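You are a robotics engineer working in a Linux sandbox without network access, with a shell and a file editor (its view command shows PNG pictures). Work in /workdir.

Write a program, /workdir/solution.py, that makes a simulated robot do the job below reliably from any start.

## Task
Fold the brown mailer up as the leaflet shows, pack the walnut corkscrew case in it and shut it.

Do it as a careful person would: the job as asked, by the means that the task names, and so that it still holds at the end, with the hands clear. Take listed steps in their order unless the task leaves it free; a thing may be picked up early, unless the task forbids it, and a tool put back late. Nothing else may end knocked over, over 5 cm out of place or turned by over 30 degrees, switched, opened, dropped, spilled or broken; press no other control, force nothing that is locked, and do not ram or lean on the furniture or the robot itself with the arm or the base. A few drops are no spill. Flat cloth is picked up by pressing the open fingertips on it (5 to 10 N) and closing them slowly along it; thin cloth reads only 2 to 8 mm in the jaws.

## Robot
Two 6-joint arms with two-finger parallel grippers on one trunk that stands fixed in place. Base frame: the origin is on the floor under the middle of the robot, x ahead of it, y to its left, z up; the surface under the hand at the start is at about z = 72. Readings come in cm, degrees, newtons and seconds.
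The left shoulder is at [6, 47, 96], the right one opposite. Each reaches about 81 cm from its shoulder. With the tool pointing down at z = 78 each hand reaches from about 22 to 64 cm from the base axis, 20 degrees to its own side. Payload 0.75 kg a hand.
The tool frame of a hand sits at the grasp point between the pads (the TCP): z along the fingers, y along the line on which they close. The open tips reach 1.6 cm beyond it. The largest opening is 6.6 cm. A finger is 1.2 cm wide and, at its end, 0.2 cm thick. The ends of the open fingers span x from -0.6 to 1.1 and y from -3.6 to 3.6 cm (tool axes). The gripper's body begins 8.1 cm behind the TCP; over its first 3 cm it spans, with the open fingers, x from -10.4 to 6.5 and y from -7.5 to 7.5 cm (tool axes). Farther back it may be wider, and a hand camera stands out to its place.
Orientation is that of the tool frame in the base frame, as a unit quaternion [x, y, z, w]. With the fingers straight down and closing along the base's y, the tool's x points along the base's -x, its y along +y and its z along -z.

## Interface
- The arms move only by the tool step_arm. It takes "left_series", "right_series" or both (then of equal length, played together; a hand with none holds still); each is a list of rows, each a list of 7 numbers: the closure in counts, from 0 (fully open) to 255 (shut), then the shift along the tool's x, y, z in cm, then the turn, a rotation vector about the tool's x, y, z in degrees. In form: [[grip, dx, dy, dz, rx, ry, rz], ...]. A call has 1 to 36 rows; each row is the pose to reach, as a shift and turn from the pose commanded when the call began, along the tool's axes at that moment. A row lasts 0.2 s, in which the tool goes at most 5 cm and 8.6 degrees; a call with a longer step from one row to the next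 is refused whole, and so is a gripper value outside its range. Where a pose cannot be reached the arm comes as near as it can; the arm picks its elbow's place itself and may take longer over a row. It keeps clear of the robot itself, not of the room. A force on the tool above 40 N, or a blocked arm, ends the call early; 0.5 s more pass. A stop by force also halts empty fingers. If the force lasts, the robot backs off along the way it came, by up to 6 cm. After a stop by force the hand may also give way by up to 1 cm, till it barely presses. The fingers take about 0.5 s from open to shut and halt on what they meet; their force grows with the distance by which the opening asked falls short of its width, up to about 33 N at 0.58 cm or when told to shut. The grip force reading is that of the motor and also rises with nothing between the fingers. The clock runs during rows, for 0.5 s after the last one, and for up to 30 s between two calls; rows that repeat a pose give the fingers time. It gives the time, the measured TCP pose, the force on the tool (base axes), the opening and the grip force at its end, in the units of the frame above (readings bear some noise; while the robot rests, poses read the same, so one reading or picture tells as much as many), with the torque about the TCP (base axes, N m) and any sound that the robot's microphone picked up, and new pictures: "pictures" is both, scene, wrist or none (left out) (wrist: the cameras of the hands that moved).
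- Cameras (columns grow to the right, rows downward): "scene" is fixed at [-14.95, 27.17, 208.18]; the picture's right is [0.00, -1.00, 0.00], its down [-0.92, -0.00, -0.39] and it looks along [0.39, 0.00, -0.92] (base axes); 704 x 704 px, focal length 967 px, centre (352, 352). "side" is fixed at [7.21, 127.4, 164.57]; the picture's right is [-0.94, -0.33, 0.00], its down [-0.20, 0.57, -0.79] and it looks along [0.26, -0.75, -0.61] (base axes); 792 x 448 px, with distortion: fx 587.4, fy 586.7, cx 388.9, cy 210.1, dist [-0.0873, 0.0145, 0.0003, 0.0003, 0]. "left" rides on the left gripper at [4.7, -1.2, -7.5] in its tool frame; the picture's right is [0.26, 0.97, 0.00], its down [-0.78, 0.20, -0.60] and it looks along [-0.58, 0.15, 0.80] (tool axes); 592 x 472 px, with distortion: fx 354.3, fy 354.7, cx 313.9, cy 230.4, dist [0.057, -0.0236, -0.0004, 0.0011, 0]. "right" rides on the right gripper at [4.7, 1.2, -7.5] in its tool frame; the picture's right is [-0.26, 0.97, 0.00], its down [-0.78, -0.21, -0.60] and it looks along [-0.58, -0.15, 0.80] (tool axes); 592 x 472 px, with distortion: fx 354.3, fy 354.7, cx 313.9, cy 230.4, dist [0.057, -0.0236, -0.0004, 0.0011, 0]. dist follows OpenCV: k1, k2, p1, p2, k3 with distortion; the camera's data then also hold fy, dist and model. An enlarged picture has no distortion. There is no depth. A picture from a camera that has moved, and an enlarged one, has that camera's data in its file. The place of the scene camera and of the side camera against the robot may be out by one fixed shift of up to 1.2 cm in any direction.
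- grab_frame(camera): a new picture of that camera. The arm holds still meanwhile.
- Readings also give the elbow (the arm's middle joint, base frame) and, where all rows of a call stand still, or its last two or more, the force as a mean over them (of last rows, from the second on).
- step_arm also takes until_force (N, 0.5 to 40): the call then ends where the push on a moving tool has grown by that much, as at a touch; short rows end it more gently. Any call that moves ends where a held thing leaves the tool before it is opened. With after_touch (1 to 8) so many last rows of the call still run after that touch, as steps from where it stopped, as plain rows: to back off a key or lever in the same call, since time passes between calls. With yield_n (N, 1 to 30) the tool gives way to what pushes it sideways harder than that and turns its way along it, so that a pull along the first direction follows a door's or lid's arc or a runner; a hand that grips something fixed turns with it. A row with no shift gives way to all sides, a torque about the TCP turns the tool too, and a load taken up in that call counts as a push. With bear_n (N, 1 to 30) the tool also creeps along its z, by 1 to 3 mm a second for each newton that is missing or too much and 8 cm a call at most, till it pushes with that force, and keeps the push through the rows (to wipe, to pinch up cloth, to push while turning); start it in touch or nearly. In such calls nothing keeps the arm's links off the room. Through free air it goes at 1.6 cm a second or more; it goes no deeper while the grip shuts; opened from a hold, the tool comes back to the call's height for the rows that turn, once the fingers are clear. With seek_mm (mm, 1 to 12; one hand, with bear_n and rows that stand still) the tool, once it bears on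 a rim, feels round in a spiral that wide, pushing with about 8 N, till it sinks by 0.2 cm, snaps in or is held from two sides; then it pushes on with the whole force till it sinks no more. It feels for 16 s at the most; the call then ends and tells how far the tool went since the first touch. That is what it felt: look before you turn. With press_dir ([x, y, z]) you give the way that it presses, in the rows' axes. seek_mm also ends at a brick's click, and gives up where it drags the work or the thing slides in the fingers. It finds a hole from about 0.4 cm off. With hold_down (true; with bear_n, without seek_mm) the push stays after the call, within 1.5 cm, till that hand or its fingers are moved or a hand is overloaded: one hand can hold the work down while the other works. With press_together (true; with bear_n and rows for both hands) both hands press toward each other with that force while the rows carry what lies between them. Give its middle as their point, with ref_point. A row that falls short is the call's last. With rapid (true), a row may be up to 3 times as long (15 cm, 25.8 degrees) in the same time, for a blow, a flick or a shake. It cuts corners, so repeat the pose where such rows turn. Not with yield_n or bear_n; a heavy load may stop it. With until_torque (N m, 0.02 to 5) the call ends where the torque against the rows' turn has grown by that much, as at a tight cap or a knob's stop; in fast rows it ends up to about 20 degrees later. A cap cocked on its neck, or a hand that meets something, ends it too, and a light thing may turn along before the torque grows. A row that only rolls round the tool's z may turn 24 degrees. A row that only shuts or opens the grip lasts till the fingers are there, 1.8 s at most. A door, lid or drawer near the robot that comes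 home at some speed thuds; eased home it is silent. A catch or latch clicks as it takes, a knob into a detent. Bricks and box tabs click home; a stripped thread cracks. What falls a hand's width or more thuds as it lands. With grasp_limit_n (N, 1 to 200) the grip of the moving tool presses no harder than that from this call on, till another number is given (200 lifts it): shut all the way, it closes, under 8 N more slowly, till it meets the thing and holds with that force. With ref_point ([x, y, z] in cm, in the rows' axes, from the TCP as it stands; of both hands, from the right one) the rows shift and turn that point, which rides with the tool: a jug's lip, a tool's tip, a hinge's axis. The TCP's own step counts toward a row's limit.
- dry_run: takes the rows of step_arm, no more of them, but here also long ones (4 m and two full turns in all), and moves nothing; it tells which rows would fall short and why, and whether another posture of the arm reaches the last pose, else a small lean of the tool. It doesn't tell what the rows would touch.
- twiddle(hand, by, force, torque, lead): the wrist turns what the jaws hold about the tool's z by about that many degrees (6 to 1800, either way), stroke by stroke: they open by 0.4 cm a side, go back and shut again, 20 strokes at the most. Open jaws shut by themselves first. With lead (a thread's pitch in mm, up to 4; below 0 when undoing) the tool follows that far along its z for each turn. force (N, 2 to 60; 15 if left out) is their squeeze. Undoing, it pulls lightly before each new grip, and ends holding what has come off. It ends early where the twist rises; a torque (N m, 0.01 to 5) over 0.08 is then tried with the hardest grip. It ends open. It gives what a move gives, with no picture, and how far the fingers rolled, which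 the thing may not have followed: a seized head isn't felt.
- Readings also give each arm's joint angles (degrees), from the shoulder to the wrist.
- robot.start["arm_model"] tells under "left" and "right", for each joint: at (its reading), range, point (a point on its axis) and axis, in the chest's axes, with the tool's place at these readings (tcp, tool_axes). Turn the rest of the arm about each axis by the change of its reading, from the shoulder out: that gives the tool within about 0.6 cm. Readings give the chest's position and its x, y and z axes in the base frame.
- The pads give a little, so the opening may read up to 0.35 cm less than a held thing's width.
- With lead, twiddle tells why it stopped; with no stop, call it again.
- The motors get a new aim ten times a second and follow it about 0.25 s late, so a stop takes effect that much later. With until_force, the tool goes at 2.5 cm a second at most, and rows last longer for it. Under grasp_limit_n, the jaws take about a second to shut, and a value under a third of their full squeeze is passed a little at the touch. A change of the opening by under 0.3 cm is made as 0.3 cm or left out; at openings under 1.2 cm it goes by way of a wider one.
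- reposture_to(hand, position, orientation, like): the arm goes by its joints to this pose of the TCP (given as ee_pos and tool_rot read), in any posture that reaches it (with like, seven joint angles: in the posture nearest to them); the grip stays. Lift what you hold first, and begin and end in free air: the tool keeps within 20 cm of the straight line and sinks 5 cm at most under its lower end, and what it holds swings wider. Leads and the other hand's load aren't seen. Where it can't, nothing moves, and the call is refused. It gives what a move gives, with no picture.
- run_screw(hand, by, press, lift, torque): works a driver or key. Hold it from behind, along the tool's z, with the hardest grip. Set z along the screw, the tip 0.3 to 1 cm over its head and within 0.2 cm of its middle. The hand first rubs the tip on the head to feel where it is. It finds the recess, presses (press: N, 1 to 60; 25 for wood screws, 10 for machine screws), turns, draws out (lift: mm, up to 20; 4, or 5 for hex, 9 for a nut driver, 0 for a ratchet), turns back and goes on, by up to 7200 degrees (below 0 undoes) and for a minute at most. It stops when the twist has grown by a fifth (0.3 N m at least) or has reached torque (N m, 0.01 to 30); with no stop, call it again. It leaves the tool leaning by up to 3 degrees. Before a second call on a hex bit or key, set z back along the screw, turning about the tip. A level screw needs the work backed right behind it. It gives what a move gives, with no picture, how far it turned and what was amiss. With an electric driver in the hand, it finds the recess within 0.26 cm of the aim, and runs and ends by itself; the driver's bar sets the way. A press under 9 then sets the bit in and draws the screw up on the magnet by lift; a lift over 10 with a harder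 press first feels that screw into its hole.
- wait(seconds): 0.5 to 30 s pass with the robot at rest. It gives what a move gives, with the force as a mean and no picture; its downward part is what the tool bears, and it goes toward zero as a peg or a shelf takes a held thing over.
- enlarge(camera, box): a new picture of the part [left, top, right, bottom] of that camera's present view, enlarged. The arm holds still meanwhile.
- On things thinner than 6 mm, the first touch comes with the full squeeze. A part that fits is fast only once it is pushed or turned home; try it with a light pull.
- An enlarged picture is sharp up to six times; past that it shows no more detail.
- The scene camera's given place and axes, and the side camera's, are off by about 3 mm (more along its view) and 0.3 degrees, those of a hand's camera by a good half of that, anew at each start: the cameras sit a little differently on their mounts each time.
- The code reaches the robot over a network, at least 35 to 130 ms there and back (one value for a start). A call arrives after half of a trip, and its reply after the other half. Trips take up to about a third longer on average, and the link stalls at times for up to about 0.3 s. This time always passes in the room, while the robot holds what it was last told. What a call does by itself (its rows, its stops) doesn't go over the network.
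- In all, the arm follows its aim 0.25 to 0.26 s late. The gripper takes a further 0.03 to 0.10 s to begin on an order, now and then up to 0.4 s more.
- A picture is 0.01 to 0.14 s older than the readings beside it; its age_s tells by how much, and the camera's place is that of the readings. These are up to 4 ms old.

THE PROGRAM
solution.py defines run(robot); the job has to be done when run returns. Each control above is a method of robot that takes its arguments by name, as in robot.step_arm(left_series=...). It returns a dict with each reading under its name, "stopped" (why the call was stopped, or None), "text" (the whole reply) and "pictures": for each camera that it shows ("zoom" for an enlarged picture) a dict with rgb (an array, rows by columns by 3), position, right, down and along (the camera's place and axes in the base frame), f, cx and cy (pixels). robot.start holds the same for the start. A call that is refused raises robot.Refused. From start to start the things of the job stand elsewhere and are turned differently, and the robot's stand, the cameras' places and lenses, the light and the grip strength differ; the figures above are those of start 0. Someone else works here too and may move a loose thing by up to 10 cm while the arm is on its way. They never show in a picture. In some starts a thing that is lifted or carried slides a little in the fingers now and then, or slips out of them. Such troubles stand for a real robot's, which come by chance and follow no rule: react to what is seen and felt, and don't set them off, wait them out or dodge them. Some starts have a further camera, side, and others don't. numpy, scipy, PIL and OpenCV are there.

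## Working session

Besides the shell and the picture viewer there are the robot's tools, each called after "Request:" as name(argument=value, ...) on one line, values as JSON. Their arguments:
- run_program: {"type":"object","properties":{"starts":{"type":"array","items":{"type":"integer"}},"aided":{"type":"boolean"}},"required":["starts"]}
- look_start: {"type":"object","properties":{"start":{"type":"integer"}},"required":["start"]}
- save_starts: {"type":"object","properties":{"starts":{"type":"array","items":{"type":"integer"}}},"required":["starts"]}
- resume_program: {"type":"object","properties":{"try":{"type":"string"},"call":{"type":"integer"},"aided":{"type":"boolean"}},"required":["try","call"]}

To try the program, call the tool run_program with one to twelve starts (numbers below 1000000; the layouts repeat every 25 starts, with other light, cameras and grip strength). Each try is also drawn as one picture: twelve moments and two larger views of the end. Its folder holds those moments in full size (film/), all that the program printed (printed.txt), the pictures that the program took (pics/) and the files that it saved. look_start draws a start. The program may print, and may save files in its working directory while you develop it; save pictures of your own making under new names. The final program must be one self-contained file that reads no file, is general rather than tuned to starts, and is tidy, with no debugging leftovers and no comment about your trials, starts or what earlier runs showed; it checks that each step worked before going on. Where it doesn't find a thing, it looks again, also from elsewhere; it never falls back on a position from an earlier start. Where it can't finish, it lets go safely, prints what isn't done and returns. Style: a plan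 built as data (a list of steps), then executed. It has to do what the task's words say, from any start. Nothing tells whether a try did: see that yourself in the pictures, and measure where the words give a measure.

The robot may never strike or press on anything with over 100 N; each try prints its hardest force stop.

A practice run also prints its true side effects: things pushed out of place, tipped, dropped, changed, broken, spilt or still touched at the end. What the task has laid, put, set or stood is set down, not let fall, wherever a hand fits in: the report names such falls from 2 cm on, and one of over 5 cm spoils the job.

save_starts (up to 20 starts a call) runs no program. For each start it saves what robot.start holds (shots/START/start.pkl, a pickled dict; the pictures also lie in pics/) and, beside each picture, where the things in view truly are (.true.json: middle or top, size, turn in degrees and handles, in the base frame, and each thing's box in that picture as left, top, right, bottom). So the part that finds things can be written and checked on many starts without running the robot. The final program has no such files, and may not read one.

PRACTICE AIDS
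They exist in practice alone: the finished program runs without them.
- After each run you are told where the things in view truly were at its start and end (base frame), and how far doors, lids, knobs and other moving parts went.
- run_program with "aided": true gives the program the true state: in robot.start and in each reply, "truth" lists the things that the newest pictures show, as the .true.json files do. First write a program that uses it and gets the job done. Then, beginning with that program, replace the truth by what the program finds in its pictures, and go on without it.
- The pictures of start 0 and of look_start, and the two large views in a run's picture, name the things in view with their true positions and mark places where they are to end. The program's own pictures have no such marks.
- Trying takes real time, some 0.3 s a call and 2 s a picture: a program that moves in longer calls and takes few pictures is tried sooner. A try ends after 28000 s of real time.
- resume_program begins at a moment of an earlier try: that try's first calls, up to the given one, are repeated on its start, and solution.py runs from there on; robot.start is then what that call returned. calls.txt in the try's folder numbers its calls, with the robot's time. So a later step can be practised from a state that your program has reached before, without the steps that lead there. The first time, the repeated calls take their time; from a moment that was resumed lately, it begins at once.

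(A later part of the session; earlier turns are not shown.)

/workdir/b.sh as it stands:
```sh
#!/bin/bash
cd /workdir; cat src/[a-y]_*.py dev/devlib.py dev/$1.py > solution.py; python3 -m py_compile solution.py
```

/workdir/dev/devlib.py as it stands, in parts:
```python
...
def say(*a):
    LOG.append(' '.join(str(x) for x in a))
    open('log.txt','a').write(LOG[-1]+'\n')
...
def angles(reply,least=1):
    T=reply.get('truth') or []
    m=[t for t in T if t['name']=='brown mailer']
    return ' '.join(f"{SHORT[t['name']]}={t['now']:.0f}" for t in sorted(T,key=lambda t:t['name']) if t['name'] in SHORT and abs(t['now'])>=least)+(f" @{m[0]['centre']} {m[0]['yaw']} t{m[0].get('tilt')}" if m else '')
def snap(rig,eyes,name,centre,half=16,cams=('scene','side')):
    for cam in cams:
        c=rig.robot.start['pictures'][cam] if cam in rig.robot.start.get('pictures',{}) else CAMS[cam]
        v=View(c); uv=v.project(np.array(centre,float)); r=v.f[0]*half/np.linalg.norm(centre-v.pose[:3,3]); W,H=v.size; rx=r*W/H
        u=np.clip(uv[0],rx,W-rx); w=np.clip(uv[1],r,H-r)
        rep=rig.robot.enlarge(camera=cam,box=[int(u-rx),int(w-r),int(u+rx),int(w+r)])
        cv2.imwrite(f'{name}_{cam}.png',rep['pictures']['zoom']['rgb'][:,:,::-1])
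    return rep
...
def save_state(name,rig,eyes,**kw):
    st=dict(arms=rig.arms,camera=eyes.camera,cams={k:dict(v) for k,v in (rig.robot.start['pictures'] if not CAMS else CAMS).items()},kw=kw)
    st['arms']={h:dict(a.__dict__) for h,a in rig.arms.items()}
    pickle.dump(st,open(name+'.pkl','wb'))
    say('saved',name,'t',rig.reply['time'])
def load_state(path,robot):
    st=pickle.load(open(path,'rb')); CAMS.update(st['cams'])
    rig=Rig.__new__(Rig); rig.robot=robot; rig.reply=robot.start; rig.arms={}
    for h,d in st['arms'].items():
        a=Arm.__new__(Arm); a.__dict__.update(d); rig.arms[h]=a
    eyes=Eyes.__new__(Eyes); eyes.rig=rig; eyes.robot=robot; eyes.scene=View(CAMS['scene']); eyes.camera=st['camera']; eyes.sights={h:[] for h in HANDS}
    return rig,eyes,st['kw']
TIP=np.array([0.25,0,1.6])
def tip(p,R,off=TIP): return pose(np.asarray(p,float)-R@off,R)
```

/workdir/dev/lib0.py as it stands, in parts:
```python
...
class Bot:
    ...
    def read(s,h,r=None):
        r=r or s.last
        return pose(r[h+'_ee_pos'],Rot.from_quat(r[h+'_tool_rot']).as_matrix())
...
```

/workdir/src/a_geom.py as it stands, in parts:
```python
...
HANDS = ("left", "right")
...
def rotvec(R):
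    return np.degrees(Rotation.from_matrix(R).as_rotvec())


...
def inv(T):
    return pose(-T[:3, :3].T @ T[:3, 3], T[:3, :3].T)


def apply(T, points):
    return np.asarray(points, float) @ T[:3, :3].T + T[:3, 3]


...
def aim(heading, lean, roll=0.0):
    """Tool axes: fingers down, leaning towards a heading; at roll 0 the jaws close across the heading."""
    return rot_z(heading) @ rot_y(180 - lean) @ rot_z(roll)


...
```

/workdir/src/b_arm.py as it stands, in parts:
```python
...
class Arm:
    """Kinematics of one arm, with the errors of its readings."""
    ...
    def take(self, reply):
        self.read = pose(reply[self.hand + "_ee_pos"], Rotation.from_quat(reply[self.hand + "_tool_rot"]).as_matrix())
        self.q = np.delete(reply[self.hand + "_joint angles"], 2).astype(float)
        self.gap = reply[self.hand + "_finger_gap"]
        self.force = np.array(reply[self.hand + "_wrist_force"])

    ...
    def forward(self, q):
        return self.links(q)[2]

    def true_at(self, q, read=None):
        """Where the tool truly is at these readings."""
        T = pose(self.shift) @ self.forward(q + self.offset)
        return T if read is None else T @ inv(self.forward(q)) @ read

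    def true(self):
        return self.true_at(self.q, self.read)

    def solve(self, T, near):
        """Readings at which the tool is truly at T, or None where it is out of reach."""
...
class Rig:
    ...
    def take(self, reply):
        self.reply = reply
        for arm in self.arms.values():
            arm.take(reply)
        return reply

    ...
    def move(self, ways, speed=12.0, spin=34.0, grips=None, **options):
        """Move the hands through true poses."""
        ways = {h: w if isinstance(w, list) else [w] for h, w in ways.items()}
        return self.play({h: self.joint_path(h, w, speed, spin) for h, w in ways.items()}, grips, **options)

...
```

Request:
run_program(starts=[0], aided=true)

```text
start 0: the program ran to its end; ended at 40 s after 30 calls; force stops 0; side effects: none; picture: runs/007_start0/film.png
truly, at the start (base frame, cm): brown mailer middle [32.6, 7.8, 72.1], turned -92.0 degrees; walnut corkscrew case middle [53.3, -6.8, 73.4], turned 40.0 degrees; brown mailer inside top [33.0, 7.8, 72.3], turned -92.0 degrees; brown mailer right back ear middle [39.7, -3.1, 72.1], turned to 0.0 degrees (shut 90.0, open 0.0); brown mailer right inner wall middle [32.1, -8.8, 72.1], turned to 0.0 degrees (shut 90.0, open 0.0); brown mailer right wall top middle [32.1, -6.1, 72.1], turned to 0.0 degrees (shut 90.0, open 0.0); brown mailer right outer wall middle [32.2, -3.4, 72.1], turned to -0.0 degrees (shut 90.0, open 0.0); brown mailer right lid wing middle [47.4, -2.1, 72.1], turned to 0.0 degrees (shut 90.0, open 0.0); brown mailer right front ear middle [24.9, -2.6, 72.1], turned to -0.0 degrees (shut 90.0, open 0.0); brown mailer back wall middle [40.2, 7.6, 72.1], turned to -0.0 degrees (shut 90.0, open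 0.0); brown mailer lid middle [47.6, 7.3, 72.1], turned to -0.0 degrees (shut 90.0, open 0.0); brown mailer left back ear middle [40.4, 18.3, 72.1], turned to 0.0 degrees (shut 90.0, open 0.0); brown mailer left outer wall middle [33.0, 19.1, 72.1], turned to -0.0 degrees (shut 90.0, open 0.0); brown mailer left wall top middle [33.1, 21.8, 72.1], turned to -0.0 degrees (shut 90.0, open 0.0); brown mailer left inner wall middle [33.2, 24.5, 72.1], turned to 0.0 degrees (shut 90.0, open 0.0); brown mailer tuck flap middle [54.6, 7.0, 72.1], turned to 0.0 degrees (shut 90.0, open 0.0)
truly, at the end (base frame, cm): brown mailer middle [32.6, 7.8, 72.1], turned -92.0 degrees; walnut corkscrew case middle [53.3, -6.8, 73.4], turned 40.0 degrees; brown mailer inside top [33.0, 7.8, 72.3], turned -92.0 degrees; brown mailer left outer wall middle [33.0, 19.1, 72.1], turned to -0.0 degrees (shut 90.0, open 0.0); brown mailer right outer wall middle [32.2, -3.4, 72.1], turned to -0.0 degrees (shut 90.0, open 0.0); brown mailer left wall top middle [33.1, 21.8, 72.1], turned to -0.0 degrees (shut 90.0, open 0.0); brown mailer right wall top middle [32.1, -6.1, 72.1], turned to 0.0 degrees (shut 90.0, open 0.0); brown mailer left inner wall middle [33.2, 24.5, 72.1], turned to 0.0 degrees (shut 90.0, open 0.0); brown mailer right inner wall middle [32.1, -8.8, 72.1], turned to 0.0 degrees (shut 90.0, open 0.0); brown mailer left front ear middle [25.6, 18.8, 72.1], turned to -0.0 degrees (shut 90.0, open 0.0); brown mailer right front ear middle [24.9, -2.6, 72.1], turned to -0.0 degrees (shut 90.0, open 0.0); brown mailer left back ear middle [40.4, 18.3, 72.1], turned to 0.0 degrees (shut 90.0, open 0.0); brown mailer right back ear middle [39.7, -3.1, 72.1], turned to 0.0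 degrees (shut 90.0, open 0.0); brown mailer front wall middle [25.1, 8.1, 72.1], turned to 0.0 degrees (shut 90.0, open 0.0); brown mailer back wall middle [40.2, 7.6, 72.1], turned to -0.0 degrees (shut 90.0, open 0.0); brown mailer left lid wing middle [48.0, 16.7, 72.1], turned to 0.0 degrees (shut 90.0, open 0.0)
truly, parts that move: brown mailer right back ear turns from 90 (shut) to 0 (open) degrees: 0 at the start, 0 to 0 on the way, 0 at the end; brown mailer right inner wall turns from 90 (shut) to 0 (open) degrees: 0 at the start, 0 to 0 on the way, 0 at the end; brown mailer right wall top turns from 90 (shut) to 0 (open) degrees: 0 at the start, 0 to 0 on the way, 0 at the end; brown mailer right outer wall turns from 90 (shut) to 0 (open) degrees: -0 at the start, -0 to -0 on the way, -0 at the end; brown mailer right lid wing turns from 90 (shut) to 0 (open) degrees: 0 at the start, 0 to 0 on the way, 0 at the end; brown mailer right front ear turns from 90 (shut) to 0 (open) degrees: -0 at the start, -0 to -0 on the way, -0 at the end; brown mailer back wall turns from 90 (shut) to 0 (open) degrees: -0 at the start, -0 to -0 on the way, -0 at the end; brown mailer lid turns from 90 (shut) to 0 (open) degrees: -0 at the start, -0 to -0 on the way, -0 at the end
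```

```bash
cd /workdir; d=$(ls -d runs/* | tail -1); cat $d/log.txt; tail -3 $d/calls.txt
```

```text
/workdir/runs/007_start0 True
[32.69  8.08 72.  ] -92.35001214864779 [ 0.02  0.   -0.06]
left True lag [ 0.26  0.01  0.15 -0.4   0.23 -0.1 ] off [ 0.31 -0.36 -0.21 -0.83 -1.32 -1.18] [-0.36  0.01  0.08] [-0.   -0.   -0.01 -0.01 -0.    0.01] 1.2
left True lag [ 0.07  0.16 -0.11  0.11  0.41  0.17] off [ 0.54  0.03 -0.27 -1.1  -1.41 -0.8 ] [-0.4   0.18  0.26] [-0.06  0.08  0.03 -0.09 -0.15 -0.1 ] 1.3
left True lag [-0.17  0.16 -0.18 -0.33  0.17  0.1 ] off [ 0.7   0.14 -0.   -1.13 -1.83 -0.64] [-0.33  0.22  0.39] [-0.03  0.09 -0.04 -0.09 -0.16 -0.11] 1.5
left True lag [ 0.01  0.25  0.3  -0.68 -0.37  0.22] off [ 0.67 -0.01  0.17 -1.13 -1.88 -0.66] [-0.27  0.2   0.34] [-0.07  0.12 -0.02 -0.09 -0.17 -0.11] 1.1
left True lag [ 0.14  0.44 -0.37  0.09  0.32  0.04] off [ 0.66 -0.03  0.24 -1.12 -1.92 -0.68] [-0.25  0.18  0.31] [-0.07  0.14 -0.05 -0.1  -0.17 -0.11] 1.2
[[ 0.01  0.01 -0.02 -0.06 -0.01 -0.01]
 [-0.    0.    0.    0.03 -0.02 -0.02]
 [-0.01 -0.01 -0.01  0.03 -0.03 -0.01]
 [ 0.    0.    0.02 -0.    0.02 -0.01]
 [-0.    0.01  0.01 -0.05 -0.02  0.  ]]
right True lag [ 0.38  0.28 -0.21 -0.3   0.23  0.1 ] off [-0.15 -0.35 -0.24  3.52 -3.56  2.72] [-0.39 -0.35 -0.07] [-0.   -0.01 -0.   -0.02  0.01  0.02] 1.3
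right True lag [-0.08 -0.06  0.43 -0.58 -0.19 -0.25] off [-0.31 -0.38 -0.26  3.52 -3.44  2.59] [-0.49 -0.27 -0.1 ] [ 0.02 -0.01  0.   -0.05  0.02  0.02] 1.5
right True lag [-0.08  0.65 -0.24 -0.24  0.31  0.22] off [-0.96 -0.29 -0.42  3.47 -3.45  1.92] [-1.13  0.01 -0.08] [-0.03 -0.    0.01  0.06 -0.03 -0.01] 1.2
right True lag [-0.1   0.25 -0.21  0.06  0.1  -0.19] off [-0.93 -0.05 -0.59  3.47 -3.49  1.99] [-1.1  -0.07  0.05] [-0.01 -0.03  0.01  0.04 -0.01  0.  ] 1.4
right True lag [ 0.01  0.6   0.17 -0.53 -0.4   0.05] off [-1.17 -0.08 -0.6   3.49 -3.43  1.76] [-1.32  0.06  0.08] [-0.05 -0.06  0.06  0.05  0.02  0.04] 1.2
[[-0.01  0.01  0.01 -0.02  0.02 -0.01]
 [-0.    0.01 -0.01  0.02  0.   -0.  ]
 [ 0.01  0.01 -0.   -0.02  0.02 -0.12]
 [-0.   -0.01  0.03  0.   -0.05  0.06]
 [-0.   -0.01 -0.01  0.04  0.02  0.09]]
saved s1 t 39.9
28 37.6 s step_arm
29 38.8 s step_arm
30 39.9 s wait
```

```bash
cd /workdir; cat > dev/e4.py <<'E'
def run(robot):
    rig,eyes,kw=load_state('/workdir/runs/007_start0/s1.pkl',robot); B=kw['B']
    def rep(tag,h='left',pic=False):
        a=rig.arms[h]; T=inv(B)@a.true()
        say(tag,'tip',apply(T,TIP),'F',a.force,angles(rig.reply),rig.reply['stopped'] or '')
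    RH=aim(165,35)
    rig.move({'right':[B@tip([5.5,0,3],RH)],'left':[B@tip([-20.5,2.5,4],aim(0,20,-90))]})
    rig.move({'right':[B@tip([5.5,0,-.7],RH)]},speed=5); rep('hold','right')
    R=aim(0,20,-90); off=np.array([.25,0,1.6])
    rig.move({'left':[B@tip([-20.0,2.5,-.3],R)]},speed=5,pictures='scene'); rep('down')
    rig.move({'left':[B@tip([-18.9,2.5,-.2],R)]},speed=2); rep('push')
    def arc(r,a): return B@tip([-8.84-r*cos(radians(a)),2.5,r*sin(radians(a))],R)
    rig.move({'left':[arc(9.9,2),arc(9.8,6)]},speed=2); rep('lift')
    snap(rig,eyes,'a',apply(B,[-15,0,2]),8,('side',))
    rig.move({'left':[arc(9.0,10),arc(8,12)]},speed=2); rep('under')
    snap(rig,eyes,'b',apply(B,[-15,0,2]),8,('side',))
    rig.move({'left':[arc(6,12),arc(4.2,20)]},speed=4); rep('in')
    for a in (45,70,90,110,130):
        rig.move({'left':[arc(4.2,x) for x in np.linspace(20,a,6)]},speed=5); rep(f'to{a}')
        if a in (90,130): snap(rig,eyes,f'c{a}',apply(B,[-8,0,4]),12,('side',))
        rig.move({'left':[arc(4.2,x) for x in np.linspace(a,15,6)]},speed=8); rep('  back')
    rig.take(robot.wait(seconds=5)); rep('wait5')
    rig.take(robot.wait(seconds=20)); rep('wait25')
    save_state('s2',rig,eyes,B=B)
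E
./b.sh e4
cat > dev/mont.py <<'E'
import sys,glob,cv2,numpy as np
d=sorted(glob.glob('/workdir/runs/*'))[-1] if sys.argv[1]=='-' else '/workdir/runs/'+sys.argv[1]
fs=sorted(f for p in sys.argv[4:] for f in glob.glob(d+'/'+p)); cols=int(sys.argv[2]); W=int(sys.argv[3]); ims=[]
for f in fs:
    im=cv2.imread(f); im=cv2.resize(im,(W,int(im.shape[0]*W/im.shape[1])),interpolation=cv2.INTER_AREA)
    im=(255*(im/255.)**0.75).astype(np.uint8)
    cv2.putText(im,f.split('/')[-1][:-4],(4,16),0,.5,(0,255,255),1); ims.append(im)
H=max(i.shape[0] for i in ims); ims=[np.pad(i,((0,H-i.shape[0]),(0,0),(0,0))) for i in ims]
while len(ims)%cols: ims.append(0*ims[0])
cv2.imwrite('/workdir/v/a.png',np.vstack([np.hstack(ims[i:i+cols]) for i in range(0,len(ims),cols)]))
E
```

```text
(no output)
```

Request:
resume_program(try="007_start0", call=30, aided=true)

```text
start 0: the program ran to its end; ended at 100 s after 23 calls; force stops 1, the hardest at 40 N; side effects: mailer is still touched; mailer left side is still touched; picture: runs/008_start0/film.png
truly, at the start (base frame, cm): brown mailer middle [32.6, 7.8, 72.1], turned -92.0 degrees; walnut corkscrew case middle [53.3, -6.8, 73.4], turned 40.0 degrees; brown mailer inside top [33.0, 7.8, 72.3], turned -92.0 degrees; brown mailer right back ear middle [39.7, -3.1, 72.1], turned to 0.0 degrees (shut 90.0, open 0.0); brown mailer right inner wall middle [32.1, -8.8, 72.1], turned to 0.0 degrees (shut 90.0, open 0.0); brown mailer right wall top middle [32.1, -6.1, 72.1], turned to 0.0 degrees (shut 90.0, open 0.0); brown mailer right outer wall middle [32.2, -3.4, 72.1], turned to -0.0 degrees (shut 90.0, open 0.0); brown mailer right lid wing middle [47.4, -2.1, 72.1], turned to 0.0 degrees (shut 90.0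, open 0.0); brown mailer right front ear middle [24.9, -2.6, 72.1], turned to -0.0 degrees (shut 90.0, open 0.0); brown mailer back wall middle [40.2, 7.6, 72.1], turned to -0.0 degrees (shut 90.0, open 0.0); brown mailer lid middle [47.6, 7.3, 72.1], turned to -0.0 degrees (shut 90.0, open 0.0); brown mailer left back ear middle [40.4, 18.3, 72.1], turned to 0.0 degrees (shut 90.0, open 0.0); brown mailer left outer wall middle [33.0, 19.1, 72.1], turned to -0.0 degrees (shut 90.0, open 0.0); brown mailer left wall top middle [33.1, 21.8, 72.1], turned to -0.0 degrees (shut 90.0, open 0.0); brown mailer left inner wall middle [33.2, 24.5, 72.1], turned to 0.0 degrees (shut 90.0, open 0.0); brown mailer tuck flap middle [54.6, 7.0, 72.1], turned to 0.0 degrees (shut 90.0, open 0.0)
truly, at the end (base frame, cm): brown mailer middle [33.1, 7.9, 72.2], turned -92.0 degrees; walnut corkscrew case middle [53.3, -6.8, 73.4], turned 40.0 degrees; brown mailer inside top [33.5, 7.9, 72.3], turned -92.0 degrees; brown mailer left wall top middle [33.6, 21.9, 72.1], turned to 0.1 degrees (shut 90.0, open 0.0); brown mailer left outer wall middle [33.5, 19.1, 72.1], turned to -0.0 degrees (shut 90.0, open 0.0); brown mailer left inner wall middle [33.7, 24.5, 72.2], turned to 0.0 degrees (shut 90.0, open 0.0); brown mailer right outer wall middle [32.7, -3.4, 72.2], turned to 0.1 degrees (shut 90.0, open 0.0); brown mailer left back ear middle [40.9, 18.3, 72.2], turned to -0.0 degrees (shut 90.0, open 0.0); brown mailer right wall top middle [32.6, -6.1, 72.2], turned to -0.0 degrees (shut 90.0, open 0.0); brown mailer right front ear middle [25.3, -2.6, 72.2], turned to 0.2 degrees (shut 90.0, open 0.0); brown mailer right back ear middle [40.2, -3.1, 72.2], turned to 0.1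 degrees (shut 90.0, open 0.0); brown mailer front wall middle [25.6, 8.1, 72.2], turned to 0.3 degrees (shut 90.0, open 0.0); brown mailer back wall middle [40.7, 7.6, 72.2], turned to 0.0 degrees (shut 90.0, open 0.0); brown mailer left front ear middle [26.1, 18.8, 72.2], turned to -0.0 degrees (shut 90.0, open 0.0); brown mailer right inner wall middle [32.5, -8.8, 72.2], turned to -0.0 degrees (shut 90.0, open 0.0); brown mailer left lid wing middle [48.5, 16.8, 72.2], turned to -0.0 degrees (shut 90.0, open 0.0)
truly, parts that move: brown mailer right back ear turns from 90 (shut) to 0 (open) degrees: 0 at the start, 0 to 0.1 on the way, 0.1 at the end; brown mailer right inner wall turns from 90 (shut) to 0 (open) degrees: 0 at the start, 0 to 0 on the way, -0 at the end; brown mailer right wall top turns from 90 (shut) to 0 (open) degrees: 0 at the start, 0 to 0 on the way, -0 at the end; brown mailer right outer wall turns from 90 (shut) to 0 (open) degrees: -0 at the start, -0 to 0.1 on the way, 0.1 at the end; brown mailer right lid wing turns from 90 (shut) to 0 (open) degrees: 0 at the start, 0 to 0 on the way, -0 at the end; brown mailer right front ear turns from 90 (shut) to 0 (open) degrees: -0 at the start, -0 to 0.2 on the way, 0.2 at the end; brown mailer back wall turns from 90 (shut) to 0 (open) degrees: -0 at the start, -0 to 0.1 on the way, 0 at the end; brown mailer lid turns from 90 (shut) to 0 (open) degrees: -0 at the start, -0 to -0 on the way, -0 at the end
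```

```bash
cd /workdir; d=$(ls -d runs/* | tail -1); echo $d; cat $d/log.txt; tail -1 $d/calls.txt; python3 dev/mont.py - 2 700 '*_side.png'
```

```text
runs/008_start0
hold tip [4.79 0.66 0.85] F [-6.1 -9.9 20.5]  @[33.0, 8.6, 72.1] -92.0 t0 
down tip [-19.93   2.51   0.3 ] F [-12.6   9.9  29.5]  @[33.1, 8.7, 72.1] -92.0 t0 
push tip [-19.67   2.56   0.46] F [0.6 0.3 1.3]  @[33.1, 8.0, 72.2] -92.0 t0 stopped in row 3 (left hand): the force on the tool passed its limit at 40 N (the readings are from after the stop); the commanded pose is now the measured one
lift tip [-19.04   2.27   0.54] F [-1.2 -0.3 -7.9]  @[33.1, 7.8, 72.1] -92.0 t0 
under tip [-17.09   2.4    1.38] F [-6.5  3.   3.9]  @[33.1, 7.8, 72.1] -92.0 t0 
in tip [-13.38   2.44   1.04] F [-7.5  4.8  3.7]  @[33.1, 7.8, 72.1] -92.0 t0 
to45 tip [-12.37   2.39   2.38] F [-0.6  0.3 -8.9]  @[33.1, 7.8, 72.1] -92.0 t0 
  back tip [-13.31   2.48   0.73] F [ 2.9 -1.1  5.1]  @[33.1, 7.8, 72.1] -92.0 t0 
to70 tip [-10.86   2.27   3.27] F [-0.3  0.  -8.4]  @[33.1, 7.8, 72.1] -92.0 t0 
  back tip [-13.19   2.45   0.76] F [ 1.5 -1.9  4.3]  @[33.1, 7.8, 72.1] -92.0 t0 
to90 tip [-9.43  2.36  3.72] F [-6.1  5.4  2.1]  @[33.1, 7.8, 72.1] -92.0 t0 
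  back tip [-13.36   2.37   0.71] F [ 1.7 -1.6  4.2]  @[33.1, 7.8, 72.1] -92.0 t0 
to110 tip [-7.94  2.39  3.49] F [-7.1  5.2  4. ]  @[33.1, 7.9, 72.1] -92.0 t0 
  back tip [-13.2    2.39   0.71] F [ 2.2 -0.7  4.4]  @[33.1, 7.9, 72.1] -92.0 t0 
to130 tip [-6.64  2.53  2.69] F [-6.8  6.1  4.8]  @[33.1, 7.9, 72.1] -92.0 t0 
  back tip [-13.16   2.38   0.74] F [ 1.5 -1.   4.1]  @[33.1, 7.9, 72.1] -92.0 t0 
wait5 tip [-13.23   2.33   0.64] F [ 1.5 -0.4  3.8]  @[33.1, 7.9, 72.1] -92.0 t0 
wait25 tip [-13.25   2.33   0.61] F [ 0.5 -0.6  3.5]  @[33.1, 7.9, 72.2] -92.0 t0 
saved s2 t 100.4
53 100.4 s wait
```

View /workdir/v/a.png

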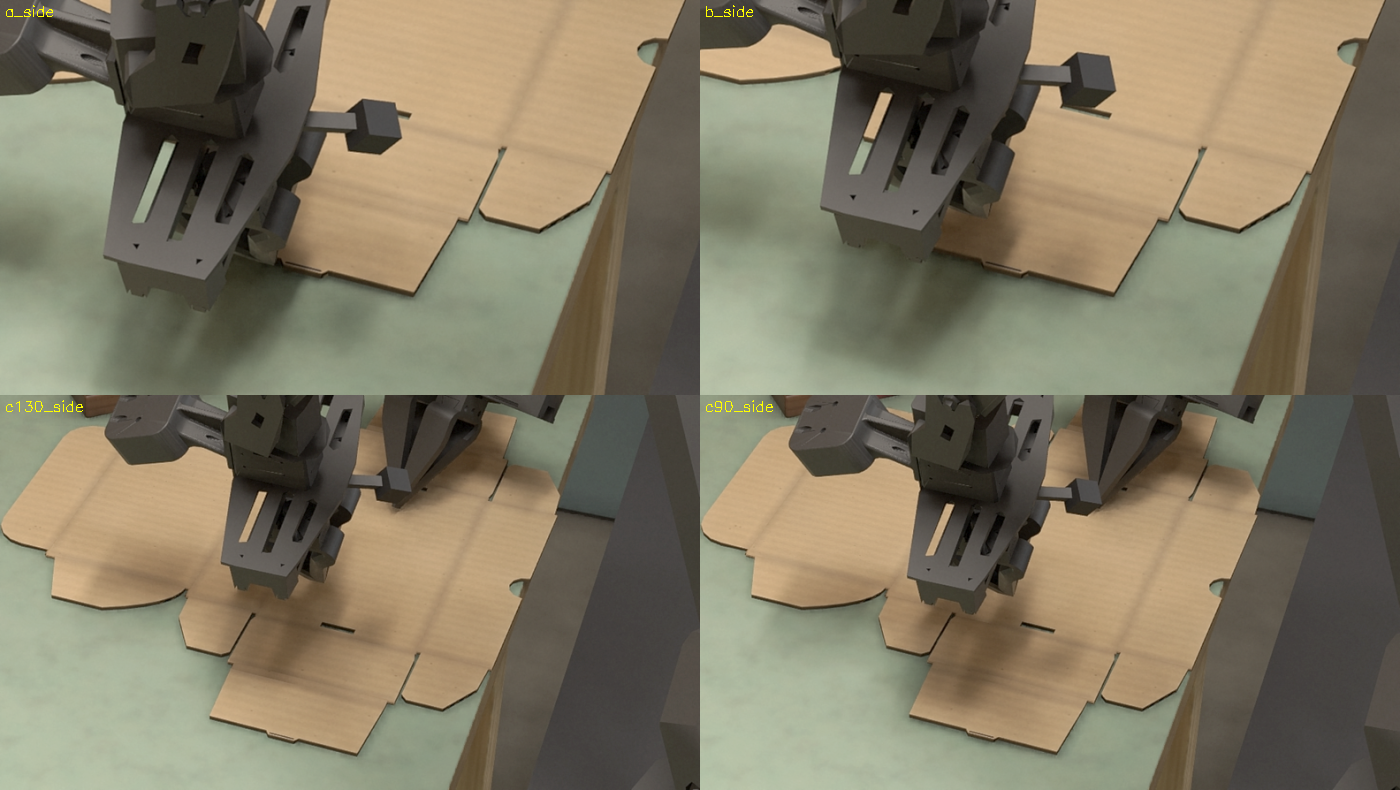

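```bash
cd /workdir; cat > dev/t2.py <<'E'
import sys,pickle,json,time
exec(open('src/a_geom.py').read()+open('src/b_arm.py').read())
np.set_printoptions(precision=3,suppress=True,linewidth=200)
def jac(a,q):
    T=a.forward(q); J=[]
    for i in range(6):
        d=np.zeros(6); d[i]=.01; U=a.forward(q+d)
        J.append(np.r_[(U[:3,3]-T[:3,3])/100,np.radians(rotvec(U[:3,:3]@T[:3,:3].T))]/np.radians(.01))
    return np.array(J).T
for run,s in (('005_start0',0),('005_start18',18)):
    L=pickle.load(open(f'runs/{run}/log.pkl','rb')); st=pickle.load(open(f'shots/{s}/start.pkl','rb'))
    for h in HANDS:
        a=Arm(h,st); X=[];Y=[]
        D=[d for d in L if d.get('hand','right')==h]
        if h=='right': D=D[:-6]
        for d in D:
            a.take(d); qc=a.solve(d['cmd'][h],a.q); q=a.solve(a.read,a.q)
            if qc is None: continue
            tau=jac(a,q).T@np.r_[d[h+'_wrist_force'],d[h+'_torque']]
            X.append(q-qc);Y.append(tau)
        X=np.array(X);Y=np.array(Y)
        print(run,h,'k Nm/deg',(X*Y).sum(0)/(X*X).sum(0),'corr',np.array([np.corrcoef(X[:,i],Y[:,i])[0,1] for i in range(6)]))
        if h=='left': print(np.c_[X,Y].round(2))
E
python3 dev/t2.py
```

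```text
005_start0 left k Nm/deg [ 0.646  0.935  4.946  0.008 -2.812 -0.007] corr [ 0.284  0.669  0.68  -0.046 -0.368 -0.196]
[[ 0.07 -0.78  0.94 -0.05 -0.27  0.42 -0.36  0.09  2.92 -0.08  2.2   0.04]
 [ 0.07 -0.55  0.04  0.02 -0.36  0.39 -0.05 -1.79 -1.33  0.12 -0.04  0.07]
 [ 0.24  0.71 -0.28 -0.64  0.05  0.85  0.27  0.96 -2.68  0.02 -1.18 -0.06]
 [-0.19 -0.5   0.26 -0.15 -0.11 -0.   -0.13  0.54  3.3   0.15  1.98  0.02]
 [ 0.16  0.57 -0.2  -0.57  0.15  0.65  0.18  0.85 -3.11  0.   -1.92 -0.03]
 [-0.05  0.41 -0.02 -0.35  0.08  0.02 -0.39  0.76 -0.22  0.   -0.42  0.07]
 [-0.12 -0.32  0.24 -0.22 -0.04 -0.03 -0.15  0.51  3.47  0.02  2.12  0.04]
 [-0.09 -0.38 -0.03 -0.15  0.29 -0.14  0.78  0.46  3.12 -0.27  1.77 -0.06]
 [-0.27  1.14 -0.25 -0.05  0.23 -0.28 -0.33  1.47 -1.06 -0.04 -1.42 -0.  ]]
005_start0 right k Nm/deg [ 2.642  0.636  4.838  0.079 -3.861  0.041] corr [ 0.399  0.293  0.878 -0.126 -0.779  0.262]
005_start18 left k Nm/deg [ 1.177  0.37   7.07  -0.052 -1.911 -0.142] corr [ 0.466  0.166  0.838 -0.2   -0.328 -0.635]
[[-0.22 -0.48 -0.39 -0.03  0.03  0.13  0.11 -1.32 -1.48  0.06 -0.16  0.03]
 [-0.16 -0.29 -0.47 -0.18 -0.04  0.18 -0.36 -2.04 -1.87 -0.25 -0.22 -0.05]
 [ 0.14  0.76 -0.7  -1.06  0.73  1.11  0.46  0.79 -2.94  0.   -1.2  -0.15]
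 [ 0.03 -0.27  0.27 -0.   -0.22  0.3  -0.14  0.92  4.14  0.15  2.31 -0.02]
 [ 0.1   0.65 -0.42 -0.15  0.46  0.13 -0.06  0.16 -3.5  -0.08 -1.92 -0.08]
 [ 0.06  0.54 -0.24 -0.21  0.14  0.15  0.63  0.11 -3.07  0.09 -1.66 -0.11]
 [ 0.12 -0.39  0.46 -0.28 -0.1   0.12  0.06  1.2   4.21  0.17  2.22  0.02]
 [ 0.03 -0.27  0.32  0.11 -0.21  0.09  0.5   1.11  4.36 -0.58  2.27 -0.06]
 [-0.12  0.66 -0.08  0.2  -0.4   0.03 -0.07 -0.17 -4.29  0.05 -3.16 -0.01]]
005_start18 right k Nm/deg [-2.937  1.561 -1.372 -0.925  2.578  0.11 ] corr [-0.864  0.484 -0.999 -0.965  0.952 -0.983]
```

```bash
cd /workdir; cat > dev/e5.py <<'E'
def run(robot):
    rig,eyes,kw=load_state('/workdir/runs/007_start0/s1.pkl',robot); B=kw['B']
    def rep(tag,h):
        a=rig.arms[h]; q=a.solve(a.true(),a.q); qc=a.solve(a.true_at(a.goal,None)@inv(a.forward(a.goal))@a.commanded,a.q)
        say(tag,'tip',apply(a.true(),TIP)-P,'F',a.force,'q-goal',q-a.goal,rig.reply['stopped'] or '')
    for h,P,R in (('left',np.array([44,33,72.]),aim(-40,0)),('right',np.array([42,-12.5,72.]),aim(50,0))):
        rig.move({h:[tip(P+[0,0,12],R)]}); rig.move({h:[tip(P+[0,0,1.5],R)]}); rep('start',h)
        for z in (1.2,.9,.7,.5,.3,.1,-.1,-.3,-.5):
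            rig.move({h:[tip(P+[0,0,z],R)]},speed=2); rep(f'z{z}',h)
            if rig.arms[h].force[2]>22: break
        rig.take(robot.wait(seconds=2)); rep('wait',h)
        for z in (-.1,.1,.3,.5,.7,1,1.5):
            rig.move({h:[tip(P+[0,0,z],R)]},speed=2); rep(f'z{z}',h)
        rig.take(robot.wait(seconds=2)); rep('wait',h)
        for d in ((.2,0),(.4,0),(1,0),(1,.2),(1,.4),(1,1),(.8,1),(0,1),(0,0)):
            rig.move({h:[tip(P+[*d,1.5],R)]},speed=2); rep(f'xy{d}',h)
E
./b.sh e5
```

```text
(no output)
```

Request:
resume_program(try="007_start0", call=30)

```text
start 0: the program ran to its end; ended at 100 s after 57 calls; force stops 0; side effects: none; picture: runs/009_start0/film.png
truly, at the start (base frame, cm): brown mailer middle [32.6, 7.8, 72.1], turned -92.0 degrees; walnut corkscrew case middle [53.3, -6.8, 73.4], turned 40.0 degrees; brown mailer inside top [33.0, 7.8, 72.3], turned -92.0 degrees; brown mailer right back ear middle [39.7, -3.1, 72.1], turned to 0.0 degrees (shut 90.0, open 0.0); brown mailer right inner wall middle [32.1, -8.8, 72.1], turned to 0.0 degrees (shut 90.0, open 0.0); brown mailer right wall top middle [32.1, -6.1, 72.1], turned to 0.0 degrees (shut 90.0, open 0.0); brown mailer right outer wall middle [32.2, -3.4, 72.1], turned to -0.0 degrees (shut 90.0, open 0.0); brown mailer right lid wing middle [47.4, -2.1, 72.1], turned to 0.0 degrees (shut 90.0, open 0.0); brown mailer right front ear middle [24.9, -2.6, 72.1], turned to -0.0 degrees (shut 90.0, open 0.0); brown mailer back wall middle [40.2, 7.6, 72.1], turned to -0.0 degrees (shut 90.0, open 0.0); brown mailer lid middle [47.6, 7.3, 72.1], turned to -0.0 degrees (shut 90.0, open 0.0); brown mailer left back ear middle [40.4, 18.3, 72.1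], turned to 0.0 degrees (shut 90.0, open 0.0); brown mailer left outer wall middle [33.0, 19.1, 72.1], turned to -0.0 degrees (shut 90.0, open 0.0); brown mailer left wall top middle [33.1, 21.8, 72.1], turned to -0.0 degrees (shut 90.0, open 0.0); brown mailer left inner wall middle [33.2, 24.5, 72.1], turned to 0.0 degrees (shut 90.0, open 0.0); brown mailer tuck flap middle [54.6, 7.0, 72.1], turned to 0.0 degrees (shut 90.0, open 0.0)
truly, at the end (base frame, cm): brown mailer middle [32.6, 7.8, 72.1], turned -92.0 degrees; walnut corkscrew case middle [53.3, -6.8, 73.4], turned 40.0 degrees; brown mailer inside top [33.0, 7.8, 72.3], turned -92.0 degrees; brown mailer right back ear middle [39.7, -3.1, 72.1], turned to 0.0 degrees (shut 90.0, open 0.0); brown mailer right inner wall middle [32.1, -8.8, 72.1], turned to 0.0 degrees (shut 90.0, open 0.0); brown mailer right wall top middle [32.1, -6.1, 72.1], turned to 0.0 degrees (shut 90.0, open 0.0); brown mailer right lid wing middle [47.4, -2.1, 72.1], turned to 0.0 degrees (shut 90.0, open 0.0); brown mailer right outer wall middle [32.2, -3.4, 72.1], turned to -0.0 degrees (shut 90.0, open 0.0); brown mailer left inner wall middle [33.2, 24.5, 72.1], turned to 0.0 degrees (shut 90.0, open 0.0); brown mailer left back ear middle [40.4, 18.3, 72.1], turned to 0.0 degrees (shut 90.0, open 0.0); brown mailer left wall top middle [33.1, 21.8, 72.1], turned to -0.0 degrees (shut 90.0, open 0.0); brown mailer left lid wing middle [48.0, 16.7, 72.1], turned to 0.0 degrees (shut 90.0, open 0.0); brown mailer left outer wall middle [33.0, 19.1, 72.1], turned to -0.0 degrees (shut 90.0, open 0.0); brown mailer right front ear middle [24.9, -2.6, 72.1], turned to -0.0 degrees (shut 90.0, open 0.0); brown mailer back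 wall middle [40.2, 7.6, 72.1], turned to -0.0 degrees (shut 90.0, open 0.0); brown mailer lid middle [47.6, 7.3, 72.1], turned to -0.0 degrees (shut 90.0, open 0.0)
truly, parts that move: brown mailer right back ear turns from 90 (shut) to 0 (open) degrees: 0 at the start, 0 to 0 on the way, 0 at the end; brown mailer right inner wall turns from 90 (shut) to 0 (open) degrees: 0 at the start, 0 to 0 on the way, 0 at the end; brown mailer right wall top turns from 90 (shut) to 0 (open) degrees: 0 at the start, 0 to 0 on the way, 0 at the end; brown mailer right outer wall turns from 90 (shut) to 0 (open) degrees: -0 at the start, -0 to -0 on the way, -0 at the end; brown mailer right lid wing turns from 90 (shut) to 0 (open) degrees: 0 at the start, 0 to 0 on the way, 0 at the end; brown mailer right front ear turns from 90 (shut) to 0 (open) degrees: -0 at the start, -0 to -0 on the way, -0 at the end; brown mailer back wall turns from 90 (shut) to 0 (open) degrees: -0 at the start, -0 to -0 on the way, -0 at the end; brown mailer lid turns from 90 (shut) to 0 (open) degrees: -0 at the start, -0 to -0 on the way, -0 at the end
```

```bash
cd /workdir; d=$(ls -d runs/* | tail -1); echo $d; cat $d/log.txt | tr -s ' '
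```

```text
runs/009_start0
start tip [-0.14 0.01 1.51] F [0.2 0.6 4. ] q-goal [-0.04 -0.08 0.13 0.27 0.18 -0.5 ] 
z1.2 tip [-0.22 0.04 1.14] F [-3.3 1.3 5.2] q-goal [-0.04 -0.03 0.24 0.29 0.13 -0.52] 
z0.9 tip [-0.34 0.07 0.69] F [-6.9 3.1 5.1] q-goal [-0.03 0.21 0.19 0.3 0.29 -0.64] 
z0.7 tip [-0.26 0.05 0.54] F [-7.7 3.3 5. ] q-goal [-0.05 0.23 -0.02 0.3 0.47 -0.65] 
z0.5 tip [-0.23 0.06 0.39] F [-7.4 3.1 4.5] q-goal [-0.07 0.2 -0.08 0.31 0.56 -0.69] 
z0.3 tip [-0.22 0.06 0.28] F [-12.3 3.5 8.7] q-goal [-0.07 0.06 -0.07 0.3 0.7 -0.79] 
z0.1 tip [-0.22 0.06 0.28] F [-12.4 4.5 12. ] q-goal [-0.08 -0.23 -0.05 0.31 0.97 -0.8 ] 
z-0.1 tip [-0.19 0.06 0.28] F [-9.3 3.4 16.8] q-goal [-0.09 -0.53 0.03 0.31 1.07 -0.81] 
z-0.3 tip [-0.19 0.06 0.26] F [-14.8 5.3 23.5] q-goal [-0.09 -0.81 0.05 0.31 1.33 -0.81] 
wait tip [-0.19 0.07 0.26] F [-14.3 6.3 24.1] q-goal [-0.1 -0.81 0.06 0.31 1.33 -0.83] 
z-0.1 tip [-0.21 0.06 0.27] F [-5.2 2.2 5.2] q-goal [-0.02 -0.48 -0.05 0.13 1.21 -0.61] 
z0.1 tip [-0.21 0.06 0.28] F [ 2.4 -0.8 -0.8] q-goal [-0.02 -0.2 -0.08 0.14 0.97 -0.66] 
z0.3 tip [-0.2 0.06 0.29] F [ 5.1 -1.5 -6.1] q-goal [-0.03 0.09 -0.13 0.13 0.74 -0.66] 
z0.5 tip [-0.17 0.06 0.3 ] F [ 4.1 -1.6 -6.9] q-goal [-0.04 0.34 -0.11 0.13 0.34 -0.63] 
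z0.7 tip [-0.14 0.02 0.42] F [ 3.4 -0.7 -8.5] q-goal [ 0. 0.5 -0.22 0.13 0.29 -0.73] 
z1 tip [-0. -0.02 0.81] F [ 8.3 -3.1 -8.6] q-goal [-0.01 0.39 -0.25 0.12 0.09 -0.58] 
z1.5 tip [-0.31 0.09 1.24] F [ 3.9 -0.8 -7.8] q-goal [-0.01 0.41 -0.08 0.1 0.59 -0.59] 
wait tip [-0.3 0.08 1.29] F [ 4.6 -0.9 -6.8] q-goal [ 0. 0.35 -0.11 0.1 0.67 -0.58] 
xy(0.2, 0) tip [-0.13 0.02 1.36] F [-6.4 2. 0.6] q-goal [ 0.1 0.08 0.25 0.1 0.24 -0.44] 
xy(0.4, 0) tip [ 0.23 -0.11 1.46] F [-9.5 3. 3.4] q-goal [ 0.19 0.01 0.09 0.09 0.13 -0.48] 
xy(1, 0) tip [ 0.84 -0.16 1.4 ] F [-9.6 3.5 3.3] q-goal [ 0.26 0.14 0.01 0.06 0.08 -0.38] 
xy(1, 0.2) tip [0.89 0.03 1.37] F [-2.9 1.4 2.2] q-goal [ 0.2 0.24 -0.13 0.22 0.13 -0.57] 
xy(1, 0.4) tip [0.89 0.32 1.32] F [ 5.8 -3. -1.6] q-goal [ 0.09 0.33 -0.17 0.2 0.2 -0.55] 
xy(1, 1) tip [0.98 0.74 1.29] F [ 9. -4.2 -6.2] q-goal [ 0.29 0.6 -0.66 0.16 0.54 -0.18] 
xy(0.8, 1) tip [0.71 0.79 1.17] F [10.2 -4.6 -7.4] q-goal [ 0.2 0.72 -0.56 0.34 0.44 -0.55] 
xy(0, 1) tip [-0.1 0.9 1.22] F [11.3 -2.8 -7.9] q-goal [ 0.04 0.45 -0.11 0.41 -0.1 -0.28] 
xy(0, 0) tip [-0.12 -0.15 1.44] F [-8.9 3.6 3.4] q-goal [ 0.15 0.22 -0.28 0.29 0.52 -0.06] 
start tip [-0.11 -0.01 1.5 ] F [-2.9 -2.2 4.2] q-goal [-0.04 0.13 -0.26 0.33 0.56 -0.23] 
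z1.2 tip [-0.16 -0.08 1.03] F [-5.6 -4.4 4.5] q-goal [-0.08 0.34 -0.3 0.4 0.62 -0.3 ] 
z0.9 tip [0.04 0.09 0.95] F [1.2 0.2 4.7] q-goal [-0.14 0.02 -0.16 0.53 0.04 -0.41] 
z0.7 tip [-0.03 0.05 0.71] F [-3. -1.9 4.1] q-goal [-0.1 0.11 -0.25 0.48 0.29 -0.34] 
z0.5 tip [-0.08 0.01 0.5 ] F [-4.3 -3.7 4.7] q-goal [-0.11 0.08 -0.16 0.52 0.34 -0.26] 
z0.3 tip [-0.12 -0.01 0.28] F [-5.7 -6.2 4.2] q-goal [-0.07 0.11 -0.19 0.42 0.48 -0.25] 
z0.1 tip [-0.1 0. 0.19] F [-7.8 -7.5 7.2] q-goal [-0.11 0. -0.22 0.55 0.58 -0.38] 
z-0.1 tip [-0.1 -0. 0.19] F [-7.2 -6.6 10.7] q-goal [-0.12 -0.25 -0.17 0.55 0.78 -0.37] 
z-0.3 tip [-0.08 0. 0.18] F [-15.7 -15.9 15.6] q-goal [-0.13 -0.45 -0.19 0.55 1. -0.39] 
z-0.5 tip [-0.07 0.01 0.19] F [-18. -17. 19.] q-goal [-0.08 -0.65 -0.26 0.43 1.32 -0.18] 
wait tip [-0.07 0.01 0.19] F [-16.1 -17.2 19. ] q-goal [-0.09 -0.65 -0.25 0.42 1.31 -0.17] 
z-0.1 tip [-0.01 0.09 0.28] F [-4. -3.8 -0.3] q-goal [-0.1 -0.2 -0.48 0.51 0.94 -0.24] 
z0.1 tip [-0. 0.1 0.3] F [ 0.7 1.3 -1.9] q-goal [-0.1 0.05 -0.56 0.52 0.77 -0.24] 
z0.3 tip [-0. 0.1 0.31] F [10.2 9.1 -6.3] q-goal [-0.1 0.28 -0.58 0.52 0.57 -0.24] 
z0.5 tip [-0.01 0.09 0.3 ] F [ 9.7 9.9 -6.6] q-goal [-0.1 0.49 -0.56 0.52 0.34 -0.24] 
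z0.7 tip [-0.08 0.03 0.32] F [ 9.7 9.6 -8.8] q-goal [-0.09 0.55 -0.27 0.51 -0.02 -0.23] 
z1 tip [-0.08 0.03 0.57] F [11.1 10.9 -8.1] q-goal [-0.1 0.6 -0.25 0.52 -0.08 -0.26] 
z1.5 tip [-0.15 -0.02 1.07] F [10.9 9.1 -8. ] q-goal [-0.09 0.46 0.05 0.54 -0.25 -0.27] 
wait tip [-0.13 -0.06 1.13] F [ 9.6 8.8 -7.5] q-goal [-0.13 0.38 0.09 0.53 -0.2 -0.31] 
xy(0.2, 0) tip [0.09 0.18 1.47] F [-8. -7.2 1.6] q-goal [ 0.06 0.13 -0.2 0.47 0.12 -0.22] 
xy(0.4, 0) tip [0.27 0.22 1.47] F [-9. -9.1 4. ] q-goal [ 0.12 0.16 -0.24 0.47 0.12 -0.17] 
xy(1, 0) tip [0.96 0.18 1.43] F [-10.3 -9.7 3.3] q-goal [ 0.02 0.26 -0.36 0.45 0.12 -0.29] 
xy(1, 0.2) tip [1.11 0.33 1.5 ] F [ -9.8 -10.4 2.6] q-goal [-0.14 0.31 -0.63 0.47 0.33 -0.48] 
xy(1, 0.4) tip [0.9 0.61 1.49] F [-8.8 -8.6 4.1] q-goal [ 0.11 0.11 -0.2 0.36 0.05 0.33] 
xy(1, 1) tip [0.96 1.18 1.41] F [-9.8 -9.8 3.7] q-goal [ 0.07 0.29 -0.39 0.3 0.13 0.29] 
xy(0.8, 1) tip [0.82 1.23 1.44] F [ 6.5 6.9 -2.9] q-goal [ 0.05 0.49 -0.87 0.35 0.52 0.24] 
xy(0, 1) tip [-0.09 1.11 1. ] F [12.3 12.2 -6.5] q-goal [ 0.04 0.88 -0.66 0.31 0.2 0.33] 
xy(0, 0) tip [-0.25 0.1 0.9 ] F [12.5 11.5 -7.3] q-goal [ 0.13 0.88 -0.41 0.39 0.1 0.02] 
```

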